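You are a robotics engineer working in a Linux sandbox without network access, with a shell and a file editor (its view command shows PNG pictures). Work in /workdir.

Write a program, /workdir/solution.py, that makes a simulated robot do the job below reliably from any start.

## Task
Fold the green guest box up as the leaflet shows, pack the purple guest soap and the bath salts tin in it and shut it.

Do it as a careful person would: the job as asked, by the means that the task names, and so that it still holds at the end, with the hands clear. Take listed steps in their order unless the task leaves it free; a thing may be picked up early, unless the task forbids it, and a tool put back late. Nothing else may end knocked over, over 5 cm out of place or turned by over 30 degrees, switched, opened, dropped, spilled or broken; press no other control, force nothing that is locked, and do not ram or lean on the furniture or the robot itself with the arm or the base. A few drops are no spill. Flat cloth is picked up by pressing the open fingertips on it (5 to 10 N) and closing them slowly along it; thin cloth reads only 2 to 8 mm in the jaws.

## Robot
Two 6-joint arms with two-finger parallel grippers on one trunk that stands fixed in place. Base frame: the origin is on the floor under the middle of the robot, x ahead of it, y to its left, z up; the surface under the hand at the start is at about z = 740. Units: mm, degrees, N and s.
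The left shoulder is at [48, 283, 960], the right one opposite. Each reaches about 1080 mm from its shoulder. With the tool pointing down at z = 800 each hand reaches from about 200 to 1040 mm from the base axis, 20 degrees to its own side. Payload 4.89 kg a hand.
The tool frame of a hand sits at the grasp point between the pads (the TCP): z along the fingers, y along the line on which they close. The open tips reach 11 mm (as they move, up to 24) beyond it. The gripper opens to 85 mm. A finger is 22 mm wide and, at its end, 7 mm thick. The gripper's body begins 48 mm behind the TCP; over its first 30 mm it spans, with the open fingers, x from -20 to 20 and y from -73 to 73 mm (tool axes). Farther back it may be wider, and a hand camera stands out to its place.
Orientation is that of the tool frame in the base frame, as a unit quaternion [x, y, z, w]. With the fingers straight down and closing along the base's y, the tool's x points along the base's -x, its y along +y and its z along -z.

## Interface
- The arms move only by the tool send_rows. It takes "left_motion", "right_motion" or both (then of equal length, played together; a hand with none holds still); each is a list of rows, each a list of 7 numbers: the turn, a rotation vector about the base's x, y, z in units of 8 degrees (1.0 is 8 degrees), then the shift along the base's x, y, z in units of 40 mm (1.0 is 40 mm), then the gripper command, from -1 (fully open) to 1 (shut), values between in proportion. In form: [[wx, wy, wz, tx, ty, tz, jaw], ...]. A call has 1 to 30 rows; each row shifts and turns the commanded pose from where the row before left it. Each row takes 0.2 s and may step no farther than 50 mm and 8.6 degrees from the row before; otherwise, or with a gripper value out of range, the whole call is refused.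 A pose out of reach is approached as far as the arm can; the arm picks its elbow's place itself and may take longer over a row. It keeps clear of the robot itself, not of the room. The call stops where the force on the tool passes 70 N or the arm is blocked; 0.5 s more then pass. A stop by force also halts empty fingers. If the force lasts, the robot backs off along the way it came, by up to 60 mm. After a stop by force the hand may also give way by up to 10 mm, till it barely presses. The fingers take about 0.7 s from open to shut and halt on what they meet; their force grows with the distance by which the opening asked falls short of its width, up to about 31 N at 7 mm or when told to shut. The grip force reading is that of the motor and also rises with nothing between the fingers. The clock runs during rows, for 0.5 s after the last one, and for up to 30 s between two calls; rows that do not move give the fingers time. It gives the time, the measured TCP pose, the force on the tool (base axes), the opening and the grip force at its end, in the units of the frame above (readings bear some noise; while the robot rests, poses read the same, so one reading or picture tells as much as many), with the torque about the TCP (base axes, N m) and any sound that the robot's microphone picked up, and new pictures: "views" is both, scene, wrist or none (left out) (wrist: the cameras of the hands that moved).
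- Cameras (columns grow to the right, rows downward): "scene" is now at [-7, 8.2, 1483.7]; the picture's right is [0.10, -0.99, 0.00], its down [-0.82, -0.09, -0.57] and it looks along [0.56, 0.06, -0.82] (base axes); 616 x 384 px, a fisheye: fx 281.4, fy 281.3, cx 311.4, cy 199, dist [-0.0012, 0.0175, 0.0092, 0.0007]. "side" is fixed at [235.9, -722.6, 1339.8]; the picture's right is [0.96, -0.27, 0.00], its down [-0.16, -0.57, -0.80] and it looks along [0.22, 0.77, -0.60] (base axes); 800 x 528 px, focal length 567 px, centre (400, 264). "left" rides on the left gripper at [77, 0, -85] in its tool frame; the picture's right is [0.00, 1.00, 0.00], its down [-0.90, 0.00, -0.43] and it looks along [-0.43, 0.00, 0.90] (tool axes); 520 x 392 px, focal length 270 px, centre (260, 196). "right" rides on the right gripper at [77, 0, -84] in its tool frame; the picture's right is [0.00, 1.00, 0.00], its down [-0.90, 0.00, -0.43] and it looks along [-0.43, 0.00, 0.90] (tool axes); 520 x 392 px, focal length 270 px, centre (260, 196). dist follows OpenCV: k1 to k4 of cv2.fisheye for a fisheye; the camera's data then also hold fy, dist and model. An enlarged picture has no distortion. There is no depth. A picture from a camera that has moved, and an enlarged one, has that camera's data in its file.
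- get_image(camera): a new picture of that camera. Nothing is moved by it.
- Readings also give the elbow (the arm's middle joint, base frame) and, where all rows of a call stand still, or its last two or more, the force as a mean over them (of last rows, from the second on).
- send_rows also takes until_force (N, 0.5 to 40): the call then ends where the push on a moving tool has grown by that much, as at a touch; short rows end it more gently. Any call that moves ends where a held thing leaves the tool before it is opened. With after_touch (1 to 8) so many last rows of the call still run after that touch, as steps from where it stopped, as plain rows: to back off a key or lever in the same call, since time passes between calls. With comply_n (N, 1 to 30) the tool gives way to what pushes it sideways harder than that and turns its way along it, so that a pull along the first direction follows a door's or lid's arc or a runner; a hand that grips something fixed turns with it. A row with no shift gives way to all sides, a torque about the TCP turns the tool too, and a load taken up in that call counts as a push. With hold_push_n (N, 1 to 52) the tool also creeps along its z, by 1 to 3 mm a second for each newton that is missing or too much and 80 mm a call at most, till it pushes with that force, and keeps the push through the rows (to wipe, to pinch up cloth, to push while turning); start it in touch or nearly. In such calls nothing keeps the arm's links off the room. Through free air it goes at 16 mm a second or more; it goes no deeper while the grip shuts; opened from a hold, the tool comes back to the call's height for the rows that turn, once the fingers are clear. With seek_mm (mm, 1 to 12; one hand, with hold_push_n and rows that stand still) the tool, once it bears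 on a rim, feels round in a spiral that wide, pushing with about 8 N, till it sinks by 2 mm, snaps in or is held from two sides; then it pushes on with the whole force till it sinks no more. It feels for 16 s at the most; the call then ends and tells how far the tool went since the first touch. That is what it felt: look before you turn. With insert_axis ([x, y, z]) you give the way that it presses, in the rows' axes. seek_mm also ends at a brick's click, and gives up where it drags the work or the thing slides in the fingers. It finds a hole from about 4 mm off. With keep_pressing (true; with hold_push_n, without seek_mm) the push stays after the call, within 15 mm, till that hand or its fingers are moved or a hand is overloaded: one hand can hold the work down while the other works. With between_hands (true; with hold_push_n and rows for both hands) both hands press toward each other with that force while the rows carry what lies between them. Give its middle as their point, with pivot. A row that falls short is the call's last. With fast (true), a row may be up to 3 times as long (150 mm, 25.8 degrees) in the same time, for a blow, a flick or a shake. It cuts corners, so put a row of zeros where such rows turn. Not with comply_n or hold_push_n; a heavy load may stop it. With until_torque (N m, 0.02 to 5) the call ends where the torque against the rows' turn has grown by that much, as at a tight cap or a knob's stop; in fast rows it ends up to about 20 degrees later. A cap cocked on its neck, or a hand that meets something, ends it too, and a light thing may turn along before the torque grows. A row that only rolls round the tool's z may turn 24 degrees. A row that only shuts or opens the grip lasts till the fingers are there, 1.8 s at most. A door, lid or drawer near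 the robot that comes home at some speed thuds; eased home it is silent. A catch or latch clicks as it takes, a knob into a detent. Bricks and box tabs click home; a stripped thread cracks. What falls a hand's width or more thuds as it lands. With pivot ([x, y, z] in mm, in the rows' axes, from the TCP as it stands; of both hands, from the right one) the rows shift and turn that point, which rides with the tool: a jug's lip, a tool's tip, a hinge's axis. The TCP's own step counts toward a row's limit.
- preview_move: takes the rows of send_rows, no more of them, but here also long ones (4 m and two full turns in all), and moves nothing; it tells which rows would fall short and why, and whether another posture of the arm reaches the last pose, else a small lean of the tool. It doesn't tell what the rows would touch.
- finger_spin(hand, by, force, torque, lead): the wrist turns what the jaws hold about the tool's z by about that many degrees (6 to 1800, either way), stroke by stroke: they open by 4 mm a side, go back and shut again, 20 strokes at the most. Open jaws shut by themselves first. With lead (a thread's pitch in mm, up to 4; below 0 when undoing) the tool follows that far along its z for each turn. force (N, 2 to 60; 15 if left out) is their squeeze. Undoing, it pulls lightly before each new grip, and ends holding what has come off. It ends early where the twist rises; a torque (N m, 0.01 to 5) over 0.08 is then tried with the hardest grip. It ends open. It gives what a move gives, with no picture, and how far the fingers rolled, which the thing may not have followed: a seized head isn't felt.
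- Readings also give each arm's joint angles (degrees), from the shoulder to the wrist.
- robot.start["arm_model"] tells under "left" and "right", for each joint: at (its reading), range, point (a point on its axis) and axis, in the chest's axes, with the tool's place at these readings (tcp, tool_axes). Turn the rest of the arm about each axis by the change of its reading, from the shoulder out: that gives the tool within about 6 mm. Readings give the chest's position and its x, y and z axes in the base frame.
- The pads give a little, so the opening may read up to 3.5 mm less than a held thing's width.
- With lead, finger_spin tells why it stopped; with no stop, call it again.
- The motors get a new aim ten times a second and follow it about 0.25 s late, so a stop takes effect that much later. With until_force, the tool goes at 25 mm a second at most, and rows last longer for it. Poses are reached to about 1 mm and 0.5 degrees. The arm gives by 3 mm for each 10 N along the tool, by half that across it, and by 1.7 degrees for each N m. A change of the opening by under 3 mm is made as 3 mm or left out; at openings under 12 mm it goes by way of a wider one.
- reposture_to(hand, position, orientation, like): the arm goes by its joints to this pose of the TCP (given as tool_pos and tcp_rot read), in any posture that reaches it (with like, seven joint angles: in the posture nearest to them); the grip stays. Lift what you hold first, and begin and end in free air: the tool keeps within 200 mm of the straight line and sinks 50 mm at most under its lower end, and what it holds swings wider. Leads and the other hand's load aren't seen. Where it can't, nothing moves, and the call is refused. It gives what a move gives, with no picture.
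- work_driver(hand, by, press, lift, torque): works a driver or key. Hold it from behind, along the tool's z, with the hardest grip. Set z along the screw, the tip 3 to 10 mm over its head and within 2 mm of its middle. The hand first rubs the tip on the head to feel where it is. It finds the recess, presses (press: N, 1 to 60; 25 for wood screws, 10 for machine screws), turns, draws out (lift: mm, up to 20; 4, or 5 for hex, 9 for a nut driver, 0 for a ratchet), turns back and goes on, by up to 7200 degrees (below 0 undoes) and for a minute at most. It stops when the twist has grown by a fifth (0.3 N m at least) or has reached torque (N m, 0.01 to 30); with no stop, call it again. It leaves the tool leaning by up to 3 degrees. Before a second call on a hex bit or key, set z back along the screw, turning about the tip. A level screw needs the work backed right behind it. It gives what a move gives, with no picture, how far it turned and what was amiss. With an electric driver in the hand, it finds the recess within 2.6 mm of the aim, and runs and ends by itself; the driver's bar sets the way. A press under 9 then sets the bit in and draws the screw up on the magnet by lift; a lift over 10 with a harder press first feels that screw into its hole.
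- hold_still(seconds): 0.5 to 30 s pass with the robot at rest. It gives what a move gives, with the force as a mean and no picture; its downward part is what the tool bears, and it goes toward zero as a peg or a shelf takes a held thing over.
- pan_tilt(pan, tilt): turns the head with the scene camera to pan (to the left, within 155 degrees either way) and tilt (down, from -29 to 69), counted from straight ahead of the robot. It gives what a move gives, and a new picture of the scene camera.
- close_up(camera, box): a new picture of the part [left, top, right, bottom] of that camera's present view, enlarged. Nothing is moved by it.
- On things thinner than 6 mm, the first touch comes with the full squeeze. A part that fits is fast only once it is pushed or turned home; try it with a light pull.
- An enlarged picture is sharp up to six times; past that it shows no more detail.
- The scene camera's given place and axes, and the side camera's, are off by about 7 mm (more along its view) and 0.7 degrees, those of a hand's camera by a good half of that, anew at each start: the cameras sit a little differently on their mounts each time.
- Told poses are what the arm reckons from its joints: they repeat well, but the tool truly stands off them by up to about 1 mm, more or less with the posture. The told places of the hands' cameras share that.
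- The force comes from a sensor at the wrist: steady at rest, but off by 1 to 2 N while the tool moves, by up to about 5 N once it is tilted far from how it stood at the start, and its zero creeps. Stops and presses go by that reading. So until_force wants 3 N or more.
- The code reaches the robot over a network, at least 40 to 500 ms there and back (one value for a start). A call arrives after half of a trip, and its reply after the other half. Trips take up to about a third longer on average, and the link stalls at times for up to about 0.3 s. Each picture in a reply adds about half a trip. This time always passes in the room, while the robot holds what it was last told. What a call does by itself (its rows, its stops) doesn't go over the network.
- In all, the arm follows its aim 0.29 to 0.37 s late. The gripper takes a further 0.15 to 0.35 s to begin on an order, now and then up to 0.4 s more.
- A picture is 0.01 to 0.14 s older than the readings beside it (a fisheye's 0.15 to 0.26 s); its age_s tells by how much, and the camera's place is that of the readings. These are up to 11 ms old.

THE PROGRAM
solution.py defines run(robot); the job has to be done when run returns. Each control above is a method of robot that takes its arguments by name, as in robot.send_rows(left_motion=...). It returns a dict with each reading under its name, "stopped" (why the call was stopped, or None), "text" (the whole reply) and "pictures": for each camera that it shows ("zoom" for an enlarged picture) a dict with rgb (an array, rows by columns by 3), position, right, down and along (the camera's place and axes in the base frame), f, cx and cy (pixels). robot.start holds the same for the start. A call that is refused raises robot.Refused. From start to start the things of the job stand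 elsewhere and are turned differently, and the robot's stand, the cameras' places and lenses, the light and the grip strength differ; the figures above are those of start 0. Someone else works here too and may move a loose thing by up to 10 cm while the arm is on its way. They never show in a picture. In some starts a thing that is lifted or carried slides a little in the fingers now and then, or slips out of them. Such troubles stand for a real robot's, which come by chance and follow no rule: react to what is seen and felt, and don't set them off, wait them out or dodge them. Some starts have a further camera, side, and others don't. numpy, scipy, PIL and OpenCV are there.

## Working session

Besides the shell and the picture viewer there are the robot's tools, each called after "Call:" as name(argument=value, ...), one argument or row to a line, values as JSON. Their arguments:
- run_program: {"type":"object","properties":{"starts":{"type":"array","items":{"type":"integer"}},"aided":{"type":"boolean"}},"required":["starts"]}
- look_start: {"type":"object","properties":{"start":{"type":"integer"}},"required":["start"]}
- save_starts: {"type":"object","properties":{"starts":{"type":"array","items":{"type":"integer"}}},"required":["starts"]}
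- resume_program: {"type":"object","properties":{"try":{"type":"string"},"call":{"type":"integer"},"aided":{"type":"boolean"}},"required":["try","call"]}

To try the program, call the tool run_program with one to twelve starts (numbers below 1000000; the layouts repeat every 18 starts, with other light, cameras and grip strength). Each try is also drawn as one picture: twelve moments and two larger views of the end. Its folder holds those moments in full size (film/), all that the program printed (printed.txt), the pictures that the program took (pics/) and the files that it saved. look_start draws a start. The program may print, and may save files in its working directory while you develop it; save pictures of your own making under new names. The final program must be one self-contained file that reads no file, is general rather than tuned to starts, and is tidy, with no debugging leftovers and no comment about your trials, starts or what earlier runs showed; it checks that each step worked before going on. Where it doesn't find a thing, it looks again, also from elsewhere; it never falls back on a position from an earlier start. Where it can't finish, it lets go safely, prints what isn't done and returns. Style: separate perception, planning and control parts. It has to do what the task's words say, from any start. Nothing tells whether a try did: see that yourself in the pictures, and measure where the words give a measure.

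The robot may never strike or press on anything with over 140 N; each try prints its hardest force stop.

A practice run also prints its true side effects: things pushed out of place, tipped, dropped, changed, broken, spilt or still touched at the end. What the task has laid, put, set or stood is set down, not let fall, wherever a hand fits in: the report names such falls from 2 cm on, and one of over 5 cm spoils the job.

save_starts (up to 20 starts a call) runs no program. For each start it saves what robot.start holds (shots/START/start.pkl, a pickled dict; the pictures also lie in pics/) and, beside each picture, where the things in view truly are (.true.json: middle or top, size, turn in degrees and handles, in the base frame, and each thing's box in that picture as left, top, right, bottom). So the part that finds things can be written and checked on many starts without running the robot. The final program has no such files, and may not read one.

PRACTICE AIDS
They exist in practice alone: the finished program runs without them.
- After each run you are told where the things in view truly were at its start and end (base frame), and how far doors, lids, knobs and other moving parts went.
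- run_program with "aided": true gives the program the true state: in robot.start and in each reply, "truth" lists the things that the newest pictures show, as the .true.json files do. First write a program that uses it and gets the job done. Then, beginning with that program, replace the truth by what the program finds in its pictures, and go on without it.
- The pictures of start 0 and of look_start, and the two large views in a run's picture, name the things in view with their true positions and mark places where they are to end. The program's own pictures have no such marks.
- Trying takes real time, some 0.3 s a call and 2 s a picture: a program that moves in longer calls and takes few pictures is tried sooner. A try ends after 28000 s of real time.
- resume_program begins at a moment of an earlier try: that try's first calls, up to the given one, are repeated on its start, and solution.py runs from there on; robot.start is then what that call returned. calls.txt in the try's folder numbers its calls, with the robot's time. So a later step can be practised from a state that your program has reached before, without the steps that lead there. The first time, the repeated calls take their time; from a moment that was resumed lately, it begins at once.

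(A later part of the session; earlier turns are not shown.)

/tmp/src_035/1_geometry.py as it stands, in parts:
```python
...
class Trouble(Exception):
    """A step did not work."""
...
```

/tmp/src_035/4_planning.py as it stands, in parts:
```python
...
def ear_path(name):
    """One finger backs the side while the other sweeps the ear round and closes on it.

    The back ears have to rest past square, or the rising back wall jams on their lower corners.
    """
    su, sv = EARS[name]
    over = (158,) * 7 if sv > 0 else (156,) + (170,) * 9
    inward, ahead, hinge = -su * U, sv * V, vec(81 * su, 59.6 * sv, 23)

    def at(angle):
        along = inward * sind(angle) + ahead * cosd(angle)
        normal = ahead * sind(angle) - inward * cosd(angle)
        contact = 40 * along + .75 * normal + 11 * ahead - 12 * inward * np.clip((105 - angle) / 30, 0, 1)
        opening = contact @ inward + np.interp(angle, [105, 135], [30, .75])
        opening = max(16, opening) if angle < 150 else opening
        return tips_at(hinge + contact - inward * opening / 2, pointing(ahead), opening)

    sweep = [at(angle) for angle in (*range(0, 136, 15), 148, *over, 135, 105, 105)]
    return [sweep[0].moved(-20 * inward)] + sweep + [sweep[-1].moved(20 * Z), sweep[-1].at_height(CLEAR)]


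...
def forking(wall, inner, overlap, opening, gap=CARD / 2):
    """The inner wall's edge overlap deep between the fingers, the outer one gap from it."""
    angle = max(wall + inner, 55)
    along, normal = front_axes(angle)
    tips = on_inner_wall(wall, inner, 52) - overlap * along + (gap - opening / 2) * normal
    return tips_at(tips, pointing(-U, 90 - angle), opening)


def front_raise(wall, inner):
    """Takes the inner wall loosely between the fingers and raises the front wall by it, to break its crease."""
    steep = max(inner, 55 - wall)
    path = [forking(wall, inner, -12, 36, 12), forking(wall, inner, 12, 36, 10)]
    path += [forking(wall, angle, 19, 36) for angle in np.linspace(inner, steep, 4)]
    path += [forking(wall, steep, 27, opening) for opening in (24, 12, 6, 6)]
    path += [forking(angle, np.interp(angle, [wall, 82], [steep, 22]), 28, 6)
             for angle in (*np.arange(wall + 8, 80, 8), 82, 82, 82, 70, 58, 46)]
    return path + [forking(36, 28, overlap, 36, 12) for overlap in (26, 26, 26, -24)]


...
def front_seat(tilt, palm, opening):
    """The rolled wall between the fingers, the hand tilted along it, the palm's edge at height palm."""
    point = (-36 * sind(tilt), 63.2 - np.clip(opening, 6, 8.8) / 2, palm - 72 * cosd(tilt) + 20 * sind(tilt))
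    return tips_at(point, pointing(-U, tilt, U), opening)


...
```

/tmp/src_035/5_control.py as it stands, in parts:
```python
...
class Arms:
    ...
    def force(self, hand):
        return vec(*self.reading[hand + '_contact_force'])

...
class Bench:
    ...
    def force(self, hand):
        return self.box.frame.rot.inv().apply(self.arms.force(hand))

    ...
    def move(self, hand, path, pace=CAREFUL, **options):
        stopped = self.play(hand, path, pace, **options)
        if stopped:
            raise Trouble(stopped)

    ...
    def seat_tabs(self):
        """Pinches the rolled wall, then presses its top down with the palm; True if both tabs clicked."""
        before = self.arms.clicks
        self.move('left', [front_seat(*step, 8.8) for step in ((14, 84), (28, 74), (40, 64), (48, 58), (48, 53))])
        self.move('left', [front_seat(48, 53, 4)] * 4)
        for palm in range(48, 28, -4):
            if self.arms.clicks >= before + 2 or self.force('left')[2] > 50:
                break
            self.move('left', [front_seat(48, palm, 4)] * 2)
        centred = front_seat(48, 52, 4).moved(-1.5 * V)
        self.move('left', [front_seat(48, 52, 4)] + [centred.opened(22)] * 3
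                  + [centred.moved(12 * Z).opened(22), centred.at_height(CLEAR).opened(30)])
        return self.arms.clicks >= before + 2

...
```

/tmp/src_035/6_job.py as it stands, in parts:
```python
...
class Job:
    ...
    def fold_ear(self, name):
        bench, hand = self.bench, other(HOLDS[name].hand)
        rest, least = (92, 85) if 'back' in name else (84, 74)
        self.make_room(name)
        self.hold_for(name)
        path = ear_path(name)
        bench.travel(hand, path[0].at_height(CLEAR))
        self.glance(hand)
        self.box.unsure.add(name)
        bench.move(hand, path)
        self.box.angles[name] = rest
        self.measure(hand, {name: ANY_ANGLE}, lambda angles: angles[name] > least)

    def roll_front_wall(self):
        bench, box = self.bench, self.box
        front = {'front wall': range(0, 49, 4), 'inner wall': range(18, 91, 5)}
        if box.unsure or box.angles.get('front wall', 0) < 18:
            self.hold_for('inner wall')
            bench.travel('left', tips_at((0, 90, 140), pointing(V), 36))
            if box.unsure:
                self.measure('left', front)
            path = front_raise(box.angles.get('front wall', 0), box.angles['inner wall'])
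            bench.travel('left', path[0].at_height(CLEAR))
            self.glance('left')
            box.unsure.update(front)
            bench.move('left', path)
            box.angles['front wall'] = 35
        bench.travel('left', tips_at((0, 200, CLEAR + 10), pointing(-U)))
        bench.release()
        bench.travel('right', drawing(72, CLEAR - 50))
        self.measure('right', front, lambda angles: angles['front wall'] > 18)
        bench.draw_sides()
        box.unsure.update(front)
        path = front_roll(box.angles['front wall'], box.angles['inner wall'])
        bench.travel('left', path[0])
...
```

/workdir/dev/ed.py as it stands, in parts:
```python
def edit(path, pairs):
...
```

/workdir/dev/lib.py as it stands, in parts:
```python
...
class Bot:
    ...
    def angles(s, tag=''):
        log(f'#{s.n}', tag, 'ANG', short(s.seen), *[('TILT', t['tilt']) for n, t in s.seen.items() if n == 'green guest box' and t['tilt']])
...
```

```bash
cd /workdir; for s in 3 7 6 8; do echo == $s; awk '/== roll_front_wall/{p=1} /== fold_edge near wing/{p=0} p' runs/035_start$s/log.txt | cut -c1-200 | head -70; done
```

```text
== 3
#75 == roll_front_wall  t159
  #76 roll_front_wall t163 L(0.6 90.7 140.3) e(0.5 0.7 0.4) F(0 -0 -0) w35.6 
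  #77 roll_front_wall t166 L(0.5 170.3 100.1) e(0.6 1.1 0.1) F(0 -2 2) w35.6 
#78 LOC err(-1.1 -2.2 0) truemoved(1.9 1.2 0.2) FBE=92 FFE=85 FS=70 IW=26 NBE=92 NFE=83 NS=71 0.1s
  #80 roll_front_wall t176 L(0.2 137.3 105.8) e(0.2 -0.2 -0.4) F(0 -1 1) w36.1 
  #81 roll_front_wall t178 L(-0.5 199.5 109.5) e(-0.6 -0.6 -0.5) F(0 -1 -0) w0.0 
  #82 lift_off t180 R(0.8 -0.6 98.7) e(0.0 0.2 -1.3) F(0 0 -1) w27.9 
  #83 roll_front_wall t182 R(0.5 -58.6 109.6) e(0.5 0.4 -1.1) F(-0 0 -0) w85.0 
#84 LOC err(-0.9 -1.8 0) truemoved(1.2 2.2 0.1) FBE=92 FFE=85 FS=70 FW=33 IW=26 NBE=92 NFE=83 NS=70 0.2s
#84 RANGE front wall 34 true 33.4 inner wall 24 true 26.4 4.6s
  #85 draw_sides t188 R(-0.2 -59.0 68.4) e(-0.2 0.0 -0.3) F(0 0 0) w85.0  | FBE=92 FFE=85 FS=70 FW=33 IW=26 NBE=92 NFE=83 NS=70 (0.9 1.8 0.0)
  #87 draw_sides t203 R(0.4 -59.1 41.1) e(0.3 -0.1 1.3) F(0 -0 4) w51.7  | FBE=92 FFE=89 FS=92 FW=31 IW=26 NBE=93 NFE=89 NS=92 (0.9 1.7 0.1)
  #89 lift_off t205 R(-0.2 -59.0 100.0) e(-0.2 0.3 0) F(-0 0 -0) w53.2 
  #90 draw_sides t206 R(0.2 -59.2 68.5) e(0.2 -0.1 -0.2) F(-0 -0 -0) w85.0  | FBE=92 FFE=85 FS=74 FW=31 IW=26 NBE=92 NFE=83 NS=75 (0.7 1.9 0)
  #92 draw_sides t221 R(0.3 -59.2 44.2) e(0.3 -0.2 5.0) F(-1 1 14) w48.4  | FBE=92 FFE=89 FS=92 FW=30 IW=26 NBE=92 NFE=89 NS=92 (0.8 1.8 0.0)
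  #94 roll_front_wall t223 L(0.4 167.2 45.8) e(0.3 -1.1 -0.8) F(0 -1 0) w0.0 
  #95 roll_front_wall t227 L(0.5 54.4 25.7) e(0.4 -2.4 2.4) F(1 -1 7) w13.2 
  #97 seat_tabs t232 L(-26.3 58.3 19.9) e(0.5 -0.5 0.2) F(1 2 4) w9.7 
  #98 seat_tabs t235 L(-26.7 60.2 19.7) e(0.0 0.0 0.1) F(1 2 2) w6.4  left_mean force: [0.2, 2.65, 1.63] right_mean force: [0.25, 0.27, 4.59]
  #99 seat_tabs t236 L(-26.8 60.0 18.4) e(0.0 -0.1 3.8) F(-0 5 13) w6.4 
  #100 seat_tabs t237 L(-25.9 60.1 16.9) e(0.7 -0.1 6.5) F(-2 6 21) w6.4 
  #101 seat_tabs t238 L(-25.6 59.9 15.0) e(0.8 -0.3 8.9) F(-2 7 30) w6.8 
  #102 seat_tabs t240 L(-25.1 60.0 13.5) e(1.1 -0.2 11.5) F(-3 8 37) w6.8  heard: click, click
  #103 seat_tabs t242 L(-26.6 58.7 100.7) e(-0.4 0.1 0.2) F(1 2 2) w30.4 
  #104 leave_back_ears t244 R(-0.2 -47.9 43.7) e(-0.3 0.0 -0.6) F(-1 0 1) w48.8  | FBE=109 FFE=90 FS=91 FW=90 IW=90 NBE=110 NFE=90 NS=89 WT=89 (-6.5 -2.4 3.9)
  #106 lift_off t246 R(-0.2 -48.0 99.1) e(-0.3 0.0 -0.9) F(0 0 -0) w52.8 
  #107 park t250 R(-160.5 -390.4 249.3) e(0.3 -0.6 -0.7) F(-0 1 -0) w0.0 
  #108 roll_front_wall t254 L(-0.1 0.4 100.8) e(-0.2 0.4 0.7) F(-0 -1 -0) w76.3 
#109 LOC err(-1.0 -1.4 -0.1) truemoved(-5.7 -2.7 4.1) FBE=93 FFE=90 FS=91 FW=90 IW=90 NBE=92 NFE=90 NS=89 WT=89 0.2s
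== 7
#81 == roll_front_wall  t148
  #82 roll_front_wall t151 L(0.7 91.5 140.6) e(0.7 1.5 0.6) F(-0 -0 1) w35.9 
  #83 roll_front_wall t154 L(0.9 169.2 100.8) e(0.9 0.5 0.8) F(-2 1 4) w35.9 
#84 LOC err(1.2 -0.2 0.0) truemoved(-1.1 0.0 -0.1) FBE=93 FFE=82 FS=70 IW=26 NBE=93 NFE=83 NS=70 0.1s
  #86 roll_front_wall t164 L(-1.1 136.5 106.0) e(-1.0 -0.9 -0.2) F(-1 1 3) w35.9 
  #87 roll_front_wall t166 L(-0.7 199.4 110.0) e(-0.7 -0.7 0.0) F(-0 -1 0) w0.0 
  #88 lift_off t168 R(-1.3 -2.8 100.9) e(-0.2 -0.2 0.9) F(1 -0 0) w26.6 
  #89 roll_front_wall t170 R(0.1 -59.5 111.1) e(0.1 -0.5 0.4) F(1 -0 0) w85.0 
#90 LOC err(1.7 -0.6 0.0) truemoved(-0.8 0.2 0.1) FBE=93 FFE=82 FS=70 FW=33 IW=26 NBE=93 NFE=83 NS=70 0.2s
#90 RANGE front wall 35 true 32.9 inner wall 20 true 26.0 5.3s
  #91 draw_sides t176 R(-0.6 -58.7 69.1) e(-0.6 0.3 0.4) F(0 -0 0) w85.0  | FBE=93 FFE=82 FS=70 FW=33 IW=26 NBE=93 NFE=83 NS=70 (-1.7 0.6 0)
  #93 draw_sides t187 R(-0.2 -58.5 41.2) e(-0.3 0.6 1.6) F(1 0 6) w51.1  | FBE=94 FFE=84 FS=90 FW=12 IW=26 NBE=94 NFE=84 NS=91 (-0.3 0.7 -0.1)
  #95 lift_off t189 R(-0.8 -58.6 99.8) e(-0.9 0.4 -0.1) F(1 -0 0) w52.5 
  #96 draw_sides t190 R(-0.7 -58.7 68.1) e(-0.7 0.2 -0.6) F(-0 -0 1) w85.0  | FBE=93 FFE=82 FS=74 FW=23 IW=26 NBE=93 NFE=84 NS=74 (-0.3 0.7 -0.1)
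  #98 draw_sides t208 R(0.5 -58.4 44.3) e(0.3 0.6 5.1) F(0 -1 15) w48.8  | FBE=94 FFE=82 FS=92 IW=26 NBE=94 NFE=83 NS=92 (-0.2 0.7 -0.2)
  #100 roll_front_wall t210 L(-0.7 170.1 43.9) e(-0.7 -0.3 -0.9) F(0 0 0) w0.0 
  #101 roll_front_wall t214 L(-0.8 56.2 22.4) e(-0.8 -0.8 -0.9) F(-1 0 1) w11.1 
  #102 seat_tabs t217 L(-26.8 57.7 25.2) e(-0.1 -1.1 5.5) F(-2 0 17) w8.9 
  #103 seat_tabs t218 L(-27.2 59.9 24.7) e(-0.5 -0.4 5.1) F(-3 2 17) w4.8  left_mean force: [-3.0, 0.22, 16.53] right_mean force: [0.44, -0.32, 10.18]
  #104 seat_tabs t220 L(-27.0 59.8 24.2) e(-0.5 -0.5 9.8) F(-6 3 32) w4.8 
  #105 seat_tabs t221 L(-26.9 59.1 23.9) e(-0.5 -1.1 13.7) F(-10 4 45) w4.8 
  #106 seat_tabs t222 L(-26.7 58.7 23.6) e(-0.5 -1.4 17.5) F(-12 5 55) w5.2 
  #107 seat_tabs t224 L(-26.7 58.1 99.6) e(-0.4 -0.7 -0.9) F(1 -2 -1) w29.6 
#107 !! Trouble the tabs did not click into their slots 
  #108 let_go t226 L(-25.7 58.2 199.0) e(-0.6 -0.6 -1.0) F(1 -2 -2) w43.7 
  #109 let_go t229 L(3.4 442.9 248.9) e(-0.9 -0.3 -1.1) F(0 -0 0) w0.0 
  #110 let_go t231 R(-0.9 -59.6 200.0) e(-0.9 -0.2 -0.1) F(-0 0 0) w63.3 
  #111 let_go t234 R(-70.8 -434.1 250.6) e(-1.1 -0.6 0.6) F(-0 1 0) w0.0 
#111 == roll_front_wall  t234
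  #112 hold_for t238 R(-0.5 -2.5 99.7) e(-0.4 0 -0.3) F(1 -0 1) w24.1 
#113 LOC err(1.9 -0.7 0.1) truemoved(-6.1 2.9 3.3) FBE=91 FFE=80 FS=74 FW=10 IW=25 NBE=93 NFE=70 NS=74 0.2s
  #114 press t239 R(-0.3 -3.1 19.1) e(-0.3 -0.6 0.2) F(1 -1 1) w24.1 T-0.07 
  #115 press t241 R(0.5 -3.3 7.1) e(0.4 -0.9 10.0) F(-4 0 30) w25.2 T-0.39 
  #116 roll_front_wall t244 L(0.7 89.2 139.2) e(0.5 -0.8 -0.8) F(-0 1 0) w35.9 
#117 LOC err(1.0 -1.1 0.3) truemoved(-1.6 0.9 -0.1) FBE=91 FFE=80 FS=74 FW=10 IW=25 NBE=93 NFE=70 NS=74 0.1s
#117 RANGE front wall 11 true 9.5 inner wall 22 true 25.4 4.4s
  #118 roll_front_wall t252 L(0.1 165.5 99.9) e(0.1 0.2 -0.1) F(-2 1 3) w35.9 
#119 LOC err(1.4 -1.3 -0.1) truemoved(-0.9 1.1 -0.2) FBE=91 FFE=80 FS=74 FW=10 IW=25 NBE=93 NFE=70 NS=74 0.1s
  #121 roll_front_wall t262 L(-0.5 137.2 105.5) e(-0.4 -0.2 -0.7) F(-2 1 2) w35.9 
  #122 roll_front_wall t264 L(-0.3 199.8 110.6) e(-0.3 -0.2 0.6) F(-0 0 0) w0.0 
  #123 lift_off t265 R(-0.3 -3.0 100.3) e(-0.6 -0.7 0.4) F(1 -0 0) w28.1 
  #124 roll_front_wall t267 R(0.1 -59.3 110.5) e(0.0 -0.3 -0.2) F(0 0 0) w85.0 
#125 LOC err(1.6 -0.4 0) truemoved(-1.4 1.1 0.2) FBE=91 FFE=82 FS=72 FW=34 IW=26 NBE=93 NFE=83 NS=69 0.2s
#125 RANGE front wall 36 true 34.5 inner wall 23 true 26.0 4.6s
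  #126 draw_sides t273 R(-0.2 -59.0 69.5) e(-0.3 -0.1 0.8) F(-0 -0 0) w85.0  | FBE=91 FFE=82 FS=72 FW=34 IW=26 NBE=93 NFE=83 NS=69 (-1.6 0.4 0.0)
  #128 draw_sides t291 R(1.2 -59.0 43.1) e(1.0 -0.1 4.0) F(1 -0 9) w48.1  | FBE=92 FFE=89 FS=92 FW=32 IW=26 NBE=94 NFE=89 NS=92 (-2.6 0.5 0.0)
  #130 roll_front_wall t292 L(-1.1 166.3 47.8) e(-1.0 -0.8 -0.3) F(-1 0 0) w0.0 
  #131 roll_front_wall t296 L(0 54.8 26.5) e(-0.1 -2.0 3.2) F(0 0 8) w11.1 
  #133 seat_tabs t301 L(-26.5 58.6 19.8) e(0.3 -0.2 0.2) F(2 -2 0) w9.2 
  #134 seat_tabs t303 L(-26.1 60.4 19.5) e(0.7 0.3 -0.1) F(3 -2 -2) w6.7  left_mean force: [3.31, -2.11, -1.47] right_mean force: [0.29, 0.44, 7.52]
  #135 seat_tabs t304 L(-26.1 60.3 19.1) e(0.8 0.3 4.4) F(-2 -0 13) w6.7 
  #136 seat_tabs t306 L(-25.7 60.3 18.0) e(1.0 0.2 7.5) F(-1 1 21) w6.7 
  #137 seat_tabs t307 L(-25.2 60.5 15.6) e(1.3 0.3 9.4) F(-3 3 31) w7.0 
  #138 seat_tabs t308 L(-24.5 60.6 14.0) e(1.8 0.3 12.0) F(-4 4 36) w7.8  heard: click, click
  #139 seat_tabs t310 L(-26.6 59.2 99.9) e(-0.3 0.4 -0.6) F(1 -1 -2) w29.6 
  #140 leave_back_ears t311 R(-0.4 -48.1 43.4) e(-0.4 -0.2 -0.7) F(-1 -0 2) w47.7  | FBE=102 FFE=90 FS=91 FW=90 IW=90 NBE=103 NFE=90 NS=91 WT=89 (-7.5 0.9 2.6)
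  #142 lift_off t313 R(-0.3 -48.1 99.3) e(-0.4 0.0 -0.8) F(-0 -1 -0) w53.6 
  #143 park t316 R(-92.0 -431.8 248.9) e(-0.3 -0.3 -1.1) F(-0 0 -0) w0.0 
  #144 roll_front_wall t319 L(-0.3 0.6 100.5) e(-0.4 0.6 0.6) F(0 1 0) w75.8 
#145 LOC err(1.4 -0.7 -0.1) truemoved(-5.0 0.4 2.4) FBE=93 FFE=90 FS=91 FW=90 IW=90 NBE=93 NFE=90 NS=91 WT=89 0.2s
== 6
#120 == roll_front_wall  t223
  #121 roll_front_wall t226 L(0.9 90.0 139.3) e(0.9 -0.1 -0.6) F(-0 0 0) w35.6 
  #122 roll_front_wall t230 L(0.6 169.0 99.6) e(0.8 -0.3 -0.3) F(-2 -2 -0) w35.6 
#123 LOC err(0.2 -1.6 0) truemoved(-0.3 1.1 -0.1) FBE=93 FFE=83 FS=70 IW=25 NBE=91 NFE=83 NS=70 0.1s
  #125 roll_front_wall t240 L(0.2 136.6 106.1) e(0.2 -0.8 -0.2) F(-1 -1 -1) w36.1 
  #126 roll_front_wall t242 L(0.8 198.6 109.7) e(0.7 -1.4 -0.3) F(-2 1 -0) w0.0 
  #127 lift_off t243 R(-1.5 -2.5 99.9) e(-1.1 -0.2 -0.2) F(-1 -0 -0) w28.1 
  #128 roll_front_wall t245 R(-0.2 -58.8 110.2) e(-0.2 0.2 -0.5) F(-0 1 -0) w85.0 
#129 LOC err(0 -1.1 -0.1) truemoved(0.3 1.7 0.0) FBE=93 FFE=83 FS=70 FW=36 IW=26 NBE=91 NFE=83 NS=70 0.2s
#129 RANGE front wall 38 true 36.3 inner wall 20 true 25.7 4.4s
  #130 draw_sides t251 R(-0.5 -59.4 69.1) e(-0.5 -0.4 0.4) F(-0 0 0) w85.0  | FBE=93 FFE=83 FS=70 FW=36 IW=26 NBE=91 NFE=83 NS=70 (0.0 1.1 0.1)
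  #132 draw_sides t265 R(0.2 -58.6 43.8) e(0.3 0.2 4.3) F(-0 -0 13) w49.9  | FBE=94 FFE=89 FS=92 FW=34 IW=26 NBE=92 NFE=89 NS=92 (0.0 1.0 0.2)
  #134 roll_front_wall t267 L(0.6 165.9 48.8) e(0.4 -1.0 -0.7) F(-1 1 -0) w0.0 
  #135 roll_front_wall t272 L(0.7 55.2 23.1) e(0.5 -1.9 -0.2) F(-1 1 2) w12.0 
  #137 seat_tabs t276 L(-26.6 58.5 20.7) e(0.2 -0.2 1.0) F(-1 -2 4) w8.5 
  #138 seat_tabs t278 L(-26.8 59.4 18.9) e(0 -0.6 -0.7) F(-0 -2 2) w6.4  left_mean force: [-0.79, -2.28, 2.3] right_mean force: [0.18, 0.39, 10.89]
  #139 seat_tabs t279 L(-26.8 59.3 18.4) e(0.1 -0.7 3.8) F(-3 0 12) w6.4 
  #140 seat_tabs t281 L(-26.1 59.5 17.1) e(0.6 -0.6 6.7) F(-5 3 22) w6.4 
  #141 seat_tabs t282 L(-25.4 59.7 15.6) e(1.0 -0.5 9.4) F(-7 1 29) w6.9 
  #142 seat_tabs t283 L(-25.2 59.7 14.1) e(1.0 -0.4 12.1) F(-9 3 38) w6.9 
  #143 seat_tabs t284 L(-24.6 59.6 12.1) e(1.4 -0.6 14.4) F(-9 3 44) w6.9  heard: click, click
  #144 seat_tabs t287 L(-25.6 58.9 100.5) e(0.6 0.3 0.0) F(-1 1 2) w30.4 
  #145 leave_back_ears t288 R(-0.1 -47.5 43.6) e(-0.1 0.4 -0.5) F(0 0 2) w47.6  | FBE=107 FFE=90 FS=91 FW=90 IW=90 NBE=106 NFE=90 NS=91 WT=90 (-2.3 0.9 1.4)
  #147 lift_off t290 R(-0.6 -48.7 99.1) e(-0.6 -0.5 -1.0) F(-0 0 -1) w53.6 
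  #148 park t293 R(70.7 -314.1 249.4) e(-0.2 0 -0.6) F(-0 1 0) w0.0 
  #149 roll_front_wall t296 L(-0.2 0.5 100.8) e(-0.3 0.5 0.8) F(-1 0 -0) w75.9 
#150 LOC err(-0.1 -0.6 0) truemoved(-1.9 0.9 1.3) FBE=93 FFE=90 FS=91 FW=90 IW=90 NBE=91 NFE=90 NS=91 WT=90 0.2s
== 8
#96 == roll_front_wall  t182
  #97 roll_front_wall t184 L(-0.3 89.9 139.6) e(-0.3 -0.2 -0.4) F(-0 0 -0) w36.5 
  #98 roll_front_wall t188 L(0.6 168.0 99.9) e(0.6 -1.0 -0.2) F(1 0 0) w36.5 
#99 LOC err(0.4 -0.3 -0.1) truemoved(-0.3 0.1 0.4) FBE=92 FFE=83 FS=70 IW=26 NBE=92 NFE=83 NS=70 0.1s
  #101 roll_front_wall t198 L(-0.1 137.7 106.3) e(-0.1 0.3 0) F(0 -0 -0) w36.8 
  #102 roll_front_wall t199 L(-0.5 200.9 109.7) e(-0.5 0.9 -0.3) F(-0 -0 -1) w0.0 
  #103 lift_off t201 R(-1.6 -1.4 100.7) e(0.8 0.2 0.7) F(1 -2 0) w26.8 
  #104 roll_front_wall t203 R(0.3 -58.5 111.5) e(0.3 0.5 0.9) F(1 -0 0) w84.8 
#105 LOC err(0.1 -0.3 0.2) truemoved(-0.2 0.4 0.0) FBE=92 FFE=83 FS=70 FW=31 IW=26 NBE=92 NFE=83 NS=70 0.2s
#105 RANGE front wall 32 true 31.3 inner wall 27 true 25.7 4.4s
  #106 draw_sides t209 R(-0.2 -59.1 68.8) e(-0.2 -0.1 0.2) F(0 -1 1) w84.8  | FBE=92 FFE=83 FS=70 FW=31 IW=26 NBE=92 NFE=83 NS=70 (-0.1 0.3 -0.2)
  #108 draw_sides t224 R(1.2 -59.1 44.1) e(1.1 -0.2 4.5) F(0 -1 16) w50.5  | FBE=92 FFE=83 FS=92 IW=26 NBE=93 NFE=85 NS=92 (0.3 0.2 -0.2)
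  #110 roll_front_wall t225 L(-0.5 170.6 43.4) e(-0.5 0.2 0.3) F(0 0 0) w0.0 
  #111 roll_front_wall t229 L(-0.4 58.0 23.6) e(-0.3 1.1 0.3) F(0 -0 0) w11.2 
  #113 seat_tabs t233 L(-26.4 59.0 24.2) e(0.1 0.1 4.8) F(-3 1 16) w9.2 
  #114 seat_tabs t236 L(-26.5 60.8 24.1) e(0 0.6 4.7) F(-1 2 16) w3.5  left_mean force: [-0.98, 0.63, 15.76] right_mean force: [0.27, -0.65, 10.11]
  #115 seat_tabs t237 L(-26.5 60.3 23.9) e(0.0 0.2 9.6) F(-4 7 34) w4.0 
  #116 seat_tabs t238 L(-26.4 60.2 23.8) e(0.0 0.0 13.5) F(-5 6 43) w4.0 
  #117 seat_tabs t239 L(-25.7 60.1 23.5) e(0.0 0.0 0.0) F(-2 4 31) w4.0 stopped in row 2 (left hand): the force on the tool passed its limit at 70 N (the readings are from after the stop); the command
#117 !! Trouble stopped in row 2 (left hand): the force on the tool passed its limit at 70 N (the readings are from after the stop); the commanded pose is now the measured one 
  #118 let_go t242 L(-25.8 59.4 199.9) e(-0.1 -0.7 -0.2) F(0 -1 -1) w18.5 
  #119 let_go t244 L(251.6 382.2 249.3) e(-0.5 0.6 -0.7) F(0 0 -0) w0.0 
  #120 let_go t247 R(0.9 -60.0 199.0) e(-0.3 -0.2 -1.2) F(0 -1 0) w63.5 
  #121 let_go t251 R(-136.9 -409.0 248.8) e(0.1 -1.5 -1.2) F(0 -0 1) w0.0 
#121 == roll_front_wall  t251
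  #122 hold_for t254 R(-0.5 -3.2 98.3) e(-0.5 -0.7 -1.7) F(1 -2 1) w24.0 
#123 LOC err(-0.1 -0.7 0.3) truemoved(-5.9 1.5 3.1) FBE=89 FFE=83 FS=74 FW=9 IW=25 NBE=92 NFE=83 NS=74 0.2s
  #124 press t256 R(0.4 -2.4 19.0) e(0.3 0 0) F(1 -1 1) w24.0 T-0.13 
  #125 press t258 R(0.8 -2.4 7.1) e(0.8 -0.1 10.0) F(-3 0 34) w25.2 T-0.41 
  #126 roll_front_wall t261 L(0.3 89.7 139.5) e(0.3 -0.4 -0.5) F(0 0 -0) w36.0 
#127 LOC FAIL truemoved(0.1 0.7 -0.3) FBE=89 FFE=83 FS=74 FW=9 IW=25 NBE=92 NFE=83 NS=74 0.6s
#127 RANGE front wall 9 true 9.1 inner wall 25 true 25.2 4.5s
  #128 roll_front_wall t270 L(-0.5 165.6 100.8) e(-0.6 0.7 0.9) F(2 0 -0) w36.0 
#129 LOC err(0.2 -0.4 0.1) truemoved(0.1 0.7 -0.3) FBE=89 FFE=83 FS=74 FW=9 IW=25 NBE=92 NFE=83 NS=74 0.1s
  #131 roll_front_wall t279 L(-0.2 137.7 105.8) e(-0.2 0.4 -0.5) F(1 0 0) w36.0 
  #132 roll_front_wall t281 L(0.0 200.0 110.0) e(0.1 0.1 0.0) F(0 -0 -0) w0.0 
  #133 lift_off t282 R(-0.2 -2.5 99.6) e(-0.1 0.4 -0.4) F(1 -1 0) w28.0 
  #134 roll_front_wall t284 R(0.3 -58.9 110.6) e(0.3 0.1 -0.1) F(0 0 0) w85.0 
#135 LOC err(0.0 -0.6 0.1) truemoved(0.1 0.4 0.1) FBE=89 FFE=83 FS=73 FW=34 IW=26 NBE=92 NFE=83 NS=74 0.2s
#135 RANGE front wall 35 true 33.5 inner wall 24 true 25.8 4.5s
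  #136 draw_sides t290 R(0.1 -58.6 69.0) e(0.1 0.3 0.3) F(1 -0 1) w85.0  | FBE=89 FFE=83 FS=73 FW=34 IW=26 NBE=92 NFE=83 NS=74 (0.0 0.6 -0.2)
  #138 draw_sides t308 R(0.6 -59.0 44.6) e(0.4 -0.1 5.3) F(0 0 16) w48.8  | FBE=90 FFE=83 FS=92 IW=25 NBE=93 NFE=83 NS=92 (0.3 0.4 -0.2)
  #140 roll_front_wall t310 L(0.1 168.0 47.2) e(0.1 -0.3 0.7) F(0 0 1) w0.0 
  #141 roll_front_wall t315 L(-0.4 57.3 23.2) e(-0.4 0.5 -0.1) F(0 0 0) w12.0 
  #142 seat_tabs t318 L(-26.8 58.7 24.5) e(-0.3 -0.1 5.0) F(-2 2 16) w9.2 
  #143 seat_tabs t319 L(-26.8 60.2 24.4) e(-0.2 0.2 4.9) F(-1 4 15) w5.5  left_mean force: [-2.37, 2.04, 14.82] right_mean force: [1.51, 0.09, 10.26]
  #144 seat_tabs t320 L(-26.8 60.0 24.1) e(-0.2 0.0 9.7) F(-5 6 32) w5.5 
  #145 seat_tabs t322 L(-26.7 59.6 23.8) e(-0.2 -0.4 13.5) F(-8 9 46) w6.0 
  #146 seat_tabs t323 L(-26.5 59.1 23.3) e(0 -0.8 17.1) F(-10 10 57) w6.0 
  #147 seat_tabs t326 L(-26.8 59.2 100.1) e(-0.5 0.5 -0.4) F(1 -2 -1) w30.0 
#147 !! Trouble the tabs did not click into their slots 
  #148 let_go t328 L(-24.9 59.0 200.2) e(0.1 0.4 0.2) F(1 -1 -0) w44.0 
  #149 let_go t331 L(279.6 364.3 249.0) e(-0.8 0 -1.0) F(0 0 -0) w0.0 
  #150 let_go t334 R(-0.3 -59.0 200.5) e(-0.3 0.4 0.4) F(-0 -1 0) w63.2 
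  #151 let_go t337 R(-156.8 -399.4 249.9) e(-0.8 0.2 -0.1) F(0 0 0) w0.0 
```

```bash
cd /workdir; cat dev/ed.py; python3 - <<'E'
exec(open('dev/ed.py').read())
edit('4_planning.py',[
("""    path += [forking(angle, np.interp(angle, [wall, 82], [steep, 22]), 28, 6)
             for angle in (*np.arange(wall + 8, 80, 8), 82, 82, 82, 70, 58, 46)]
    return path + [forking(36, 28, overlap, 36, 12) for overlap in (26, 26, 26, -24)]""",
"""    path += [forking(angle, np.interp(angle, [wall, 88], [steep, 17]), 28, 6)
             for angle in (*np.arange(wall + 8, 86, 8), *[88] * 14, 76, 64, 52)]
    return path + [forking(42, 28, overlap, 36, 12) for overlap in (26, 26, 26, -24)]"""),
("over = (158,) * 7 if sv > 0 else (156,) + (170,) * 9","over = (156,) + (164 if sv > 0 else 170,) * 9"),
("""    The back ears have to rest past square, or the rising back wall jams on their lower corners.
""","""    The ears have to rest about square, or their lower corners jam on the front or the back wall.
"""),
])
edit('6_job.py',[
("rest, least = (92, 85) if 'back' in name else (84, 74)","rest, least = (92, 85) if 'back' in name else (87, 79)"),
("'front wall': range(0, 49, 4)","'front wall': range(0, 57, 4)"),
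("box.angles['front wall'] = 35","box.angles['front wall'] = 40"),
])
edit('5_control.py',[
("""        before = self.arms.clicks
        self.move('left', [front_seat(*step, 8.8) for step in ((14, 84), (28, 74), (40, 64), (48, 58), (48, 53))])
""","""        before = self.arms.clicks
        self.move('left', [front_seat(*step, 8.8) for step in ((14, 84), (28, 74), (40, 64), (48, 58), (48, 53))])
        if self.force('left')[2] > 11:
            raise Trouble('the inner wall did not roll over the ears')
"""),
])
E
cat dev/dry2.py | head -80
```

```text
def edit(path, pairs):
    path='/workdir/src/'+path; s=open(path).read()
    for a,b in pairs:
        if isinstance(a,tuple):
            i=s.index(a[0]); j=s.index(a[1],i) if a[1] else len(s); s=s[:i]+b+s[j:]
        else:
            assert s.count(a)==1,(path,a,s.count(a)); s=s.replace(a,b)
    open(path,'w').write(s)
"""dry run of src/ with a kinematic mock and stubbed perception"""
import sys,json,glob,os,inspect,numpy as np
sys.path.insert(0,'/workdir/dev'); from dry import Mock
np.set_printoptions(precision=0,suppress=True,linewidth=200)
P=json.load(open('/workdir/dev/poses.json'))
def one(n):
    m=Mock(n); g={}; exec(''.join(open(f).read() for f in sorted(glob.glob('/workdir/src/[1-6]_*.py'))),g)
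    Frame,Bench,Job,vec=g['Frame'],g['Bench'],g['Job'],g['vec']; th={t['name']:t for t in m.start['truth']}
    S={'F':Frame(*P[n]),'drags':[],'n':0,'step':{}, 'put':set()}
    m.Refused=type('Refused',(Exception,),{}); m.pan_tilt=lambda **k:m.start
    Bench.view=lambda s,h:None
    rf,ff=g['rough_frame'],g['fit_box']; seen=lambda:g['Sighting'](S['F'],{},np.zeros(6),True)
    g['rough_frame']=lambda v,*a: rf(v,*a) if v else S['F']
    g['fit_box']=lambda vs,*a,**k: ff(vs,*a,**k) if vs[0] else seen()
    g['locate_box']=lambda *a:seen(); g['crease_angles']=lambda v,b,r:{k:b.angles.get(k,0) for k in r}; g['Arms'].torque=lambda s,h:np.zeros(3)
    def item(v,it,c,fl,r):
        if it in S['put']: return Frame(*S['F'].to_base(g['BERTHS'][it])[:2],S['F'].place[2])
        t=th['purple guest soap' if it is g['SOAP'] else 'bath salts tin']; return Frame(*t['centre'][:2],t['yaw'])
    g['find_item']=item
    def force(s,h):
        f=inspect.currentframe().f_back; k=f.f_code.co_name
        if k in('press','draw_sides'): return vec(0,0,2*f.f_locals.get('depth',6) if 'free' in f.f_locals else 0)
        if k=='lift_edge': return 8*f.f_locals['fold'].out
        if k=='seat_tabs' and f.f_locals.get('palm')==36: s.arms.clicks+=2
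        return vec(0,0,0)
    Bench.force=force
    pick,drag,att=Bench.pick,Bench.drag,Job.attempt; Bench.holds=lambda s,it:True
    def pick2(s,it,*a): pick(s,it,*a); S['put'].add(it)
    def drag2(s,h,goal): S['drags'].append(f"{S['cur']}:{goal.place-S['F'].place}"); drag(s,h,goal); S['F']=goal
    def att2(s,a):
        S['cur']=str(getattr(a,'args',[''])[0])[:16] if hasattr(a,'args') else a.__name__; n0=m.n; a()
        for i in range(n0,m.n+1): S['step'][i]=S['cur']
    Bench.pick,Bench.drag,Job.attempt=pick2,drag2,att2; g['print']=lambda *a:None
    g['run'](m)
    print(n,np.array(P[n]),f't={m.t:.0f}',*[f'{k} {r[1]:.0f} {S["step"].get(r[2])}/{r[3]};' for k in('joint','arms','leaflet','table') for r in [min(x for x in m.rep if x[0]==k)]],*S['drags'])
    if os.environ.get('V'):
        for k,lim in(('arms',25),('joint',8),('leaflet',30),('table',15)):
            calls=sorted({x[2] for x in m.rep if x[0]==k and x[1]<lim})
            if calls: print('  ',k,*[f'#{c}{S["step"].get(c)}:{r[1]:.0f}({r[3]})' for c in calls for r in [min(x for x in m.rep if x[0]==k and x[2]==c)]])
for n in ([int(a) for a in sys.argv[1:]] or range(18)): one(n)
```

```bash
cd /workdir; sed -n 1,75p runs/035_start6/log.txt | cut -c1-190; grep -i leaflet runs/035_start6/*.txt | head -10 | cut -c1-400; ls runs/035_start6 runs/035_start6/film
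```

```text
#0 == survey  t0
  #1 park t2 L(9.7 419.3 250.1) e(-0.3 -0.7 0.1) F(0 0 -0) w0.0 
  #2 park t4 R(9.4 -460.2 250.2) e(-0.7 -0.2 0.2) F(0 1 0) w0.0 
  #4 calibrate t8 R(8.9 4.9 200.1) e(-0.9 0 0.1) F(-0 -1 0) w0.0 
  #6 calibrate t10 R(10.7 -134.5 169.9) e(0.4 0.4 -0.1) F(0 -0 0) w0.0 
  #8 calibrate t13 R(0.4 -60.1 190.0) e(0.4 -0.1 0.0) F(-0 -0 -0) w0.0 
#9 CAL right mount [-3.42, 0.29, -6.54, -0.22, -0.01, 0.19] frame (361.9 -219.7 18.9) err(-0.3 -0.7 -0.2)
  #10 park t17 R(-39.0 -325.7 249.6) e(0.5 -0.5 -0.4) F(-1 0 0) w0.0 
  #11 calibrate t21 L(8.8 -95.4 200.4) e(-1.2 -0.5 0.4) F(-1 1 0) w0.0 
  #13 calibrate t23 L(10.4 45.3 169.5) e(0.4 0.4 -0.5) F(-0 -0 1) w0.0 
  #15 calibrate t26 L(-0.3 -20.1 191.1) e(-0.3 -0.2 1.1) F(-1 0 -0) w0.0 
#16 CAL left mount [0.07, -0.86, 1.06, 0.26, -0.47, 0.13] frame (362.1 -219.4 19.1) err(-0.1 -0.3 0.0)
#16 == fold_edge near side t26
  #17 make_room t30 L(-0.2 -0.3 99.8) e(-0.3 -0.3 -0.2) F(-0 0 -0) w75.9 
#18 LOC err(-0.6 -0.1 0.0) truemoved(0.2 0.3 0)  0.1s
#18 DRAG left (24.3 19.6 -19.1)
  #19 press t32 L(0.2 -0.1 14.1) e(0.2 0.0 0.6) F(-0 0 0) w75.9 T-0.01 
  #20 press t33 L(0.5 0.2 1.7) e(0.5 0.3 7.2) F(-1 6 17) w78.9 T0.05 
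  #22 drag t39 L(29.4 8.8 -3.2) e(-0.1 -1.7 1.7) F(-1 -3 8) w80.7 T-0.04 
  #23 lift_off t41 L(0 0.1 99.0) e(0 0.1 -1.1) F(-0 0 -1) w80.5 
#24 LOC err(-0.2 0.0 -0.1) truemoved(-2.9 -1.3 3.9)  0.1s
  #25 hold_for t43 L(52.3 29.6 100.3) e(0.3 0.1 0.4) F(-1 -2 -1) w32.4 
#26 LOC err(-0.1 -0.8 -0.1) truemoved(0.2 0 0.1)  0.1s
  #27 press t45 L(51.5 29.3 19.1) e(-0.5 -0.2 0.1) F(-1 -1 0) w32.4 T-0.19 
  #28 press t47 L(51.9 29.1 7.3) e(-0.1 -0.2 10.1) F(-4 1 24) w33.6 T0.16 
  #29 fold_edge t51 R(-153.0 25.9 100.4) e(0.5 0.0 -0.1) F(-1 0 0) w23.9 
#30 LOC err(-0.7 -1.3 -0.2) truemoved(0.1 0.5 0.0)  0.1s
  #31 feel_table t53 R(-153.6 26.4 5.3) e(0 0.2 -0.2) F(-0 -0 0) w23.9 
  #32 feel_table t55 R(-154.4 26.1 0.3) e(-0.8 0 1.9) F(-1 -0 9) w24.4 
  #33 lift_edge t57 R(-146.4 26.0 1.3) e(-0.8 -0.1 0.4) F(-0 -1 0) w23.9 
  #34 lift_edge t58 R(-146.1 26.0 1.0) e(-2.3 -0.2 0.1) F(-5 -0 1) w23.9 
  #35 lift_edge t59 R(-145.9 25.9 0.9) e(-3.7 -0.3 0) F(-8 -0 2) w23.7 
  #36 lift_edge t62 R(-136.3 25.9 27.4) e(-3.4 -0.2 -0.4) F(-8 1 3) w23.9 
  #37 fold_edge t67 R(-150.8 26.2 99.6) e(-0.9 0.1 -1.0) F(-0 -0 -0) w23.9 
#38 LOC err(-0.6 -0.9 -0.3) truemoved(2.4 0.6 0.6) NS=73 0.1s
#38 RANGE near side 73 true 73.4 1.3s
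#38 == fold_edge far side t67
  #39 lift_off t70 L(50.7 31.1 25.0) e(-0.2 0.5 -0.4) F(-2 -2 -1) w36.3 
  #40 press t72 L(-14.9 29.4 18.4) e(0.1 -0.1 -0.6) F(-2 -2 -0) w32.4 T-0.23 
  #41 press t74 L(-14.4 29.3 7.2) e(0.6 0.0 10.0) F(-5 1 24) w33.6 T-0.03 
  #42 fold_edge t76 R(153.6 -30.3 101.1) e(0.2 -0.4 0.6) F(0 -0 0) w23.9 
#43 LOC err(-0.7 -0.3 -0.2) truemoved(-0.1 1.6 0.4) NS=73 0.1s
  #44 feel_table t78 R(153.6 -30.4 5.0) e(-0.1 -0.4 -0.5) F(-0 -0 0) w23.9 
  #45 feel_table t80 R(153.8 -29.9 0.5) e(0.0 0.1 1.9) F(-1 -1 6) w23.9 
  #46 lift_edge t81 R(147.5 -30.1 1.4) e(1.6 -0.1 0.1) F(4 -1 0) w23.9 
  #47 lift_edge t82 R(147.3 -30.1 1.6) e(2.7 -0.1 0.3) F(8 -1 -0) w23.7 
  #48 lift_edge t86 R(139.5 -31.6 31.0) e(4.2 -1.3 2.8) F(12 -5 5) w24.4 
  #49 fold_edge t91 R(151.7 -29.8 101.2) e(-0.4 0.2 0.2) F(0 -0 -0) w23.9 
#50 LOC err(-0.5 -0.1 -0.2) truemoved(0.2 -0.2 -0.1) FS=73 NS=73 0.1s
#50 RANGE far side 73 true 73.0 1.0s
#50 == fold_ear near back ear t91
  #51 lift_off t96 L(-13.6 28.1 99.9) e(0.4 -0.5 -0.2) F(-2 -1 -1) w36.3 
  #52 park t98 R(24.3 -340.2 249.4) e(0.2 0.3 -0.6) F(0 -0 0) w0.0 
  #53 make_room t100 L(0.4 -0.1 99.8) e(0.3 0 -0.3) F(-1 0 -0) w76.4 
#54 LOC err(-0.5 -0.1 0) truemoved(0.5 0.1 0.2) FS=73 NS=73 0.1s
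#54 DRAG left (56.8 22.1 -16.1)
  #55 press t102 L(-0.2 -0.1 13.8) e(-0.2 -0.1 0.2) F(-1 1 -0) w76.4 T-0.14 
  #56 press t103 L(0.4 -0.2 1.5) e(0.4 -0.3 7.0) F(-2 6 16) w79.1 T0.12 
  #57 drag t104 L(0.6 -0.3 1.6) e(0.6 -0.3 7.1) F(-0 5 16) w79.1 T-0.16 
  #58 drag t110 L(58.3 16.4 -1.9) e(0 -1.5 3.4) F(-2 -3 7) w79.6 T-0.18 
  #59 lift_off t112 L(-0.7 0.2 99.9) e(-0.8 0.2 -0.2) F(-1 0 -1) w80.5 
#60 LOC err(0.1 0 -0.1) truemoved(-4.3 -4.8 0.3) FS=72 NS=72 0.1s
  #61 make_room t115 L(0.3 0 100.6) e(0.3 -0.1 0.5) F(-1 0 -0) w76.4 
#62 LOC err(0 -0.1 -0.1) truemoved(-0.1 0.0 0.1) FS=72 NS=72 0.1s
#62 DRAG left (5.2 3.9 -0.2)
  #63 press t117 L(-0.1 0.2 13.6) e(0 0.2 0) F(-1 -0 -1) w76.4 T-0.12 
  #64 press t118 L(0.3 0.3 1.4) e(0.3 0.4 6.9) F(-3 3 15) w78.9 T0.08 
  #65 drag t119 L(0.6 0.3 1.3) e(0.7 0.4 6.8) F(-4 3 16) w79.1 T0.08 
  #66 drag t120 L(0.6 0.3 1.3) e(0.6 0.4 6.8) F(-3 4 15) w79.1 T0.01 
  #67 drag t121 L(0.8 0.0 1.3) e(0.8 0.1 6.8) F(-3 3 15) w79.1 T-0.20 
  #68 drag t122 L(4.5 2.6 1.3) e(0.2 -2.2 6.7) F(-5 -3 13) w79.1 T0.06 
  #69 lift_off t125 L(0 0.4 100.4) e(0.0 0.4 0.4) F(-0 0 -1) w80.0 
#70 LOC err(-0.3 -0.3 -0.1) truemoved(-1.0 -0.9 0.2) FS=72 NS=72 0.1s
  #71 hold_for t127 L(-15.4 29.4 99.6) e(-0.4 0 -0.3) F(-2 -2 -1) w31.5 
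#72 LOC err(0.0 -0.7 0.0) truemoved(0.2 0.3 0.0) FS=72 NS=72 0.1s
runs/035_start6:
calls.txt
film
film.png
log.txt
pics
printed.txt
solution.py
states.pkl
views.pkl

runs/035_start6/film:
00_0s.png
01_51s.png
02_98s.png
03_157s.png
04_251s.png
05_344s.png
06_431s.png
07_466s.png
08_538s.png
09_545s.png
10_552s.png
11_568s.png
```

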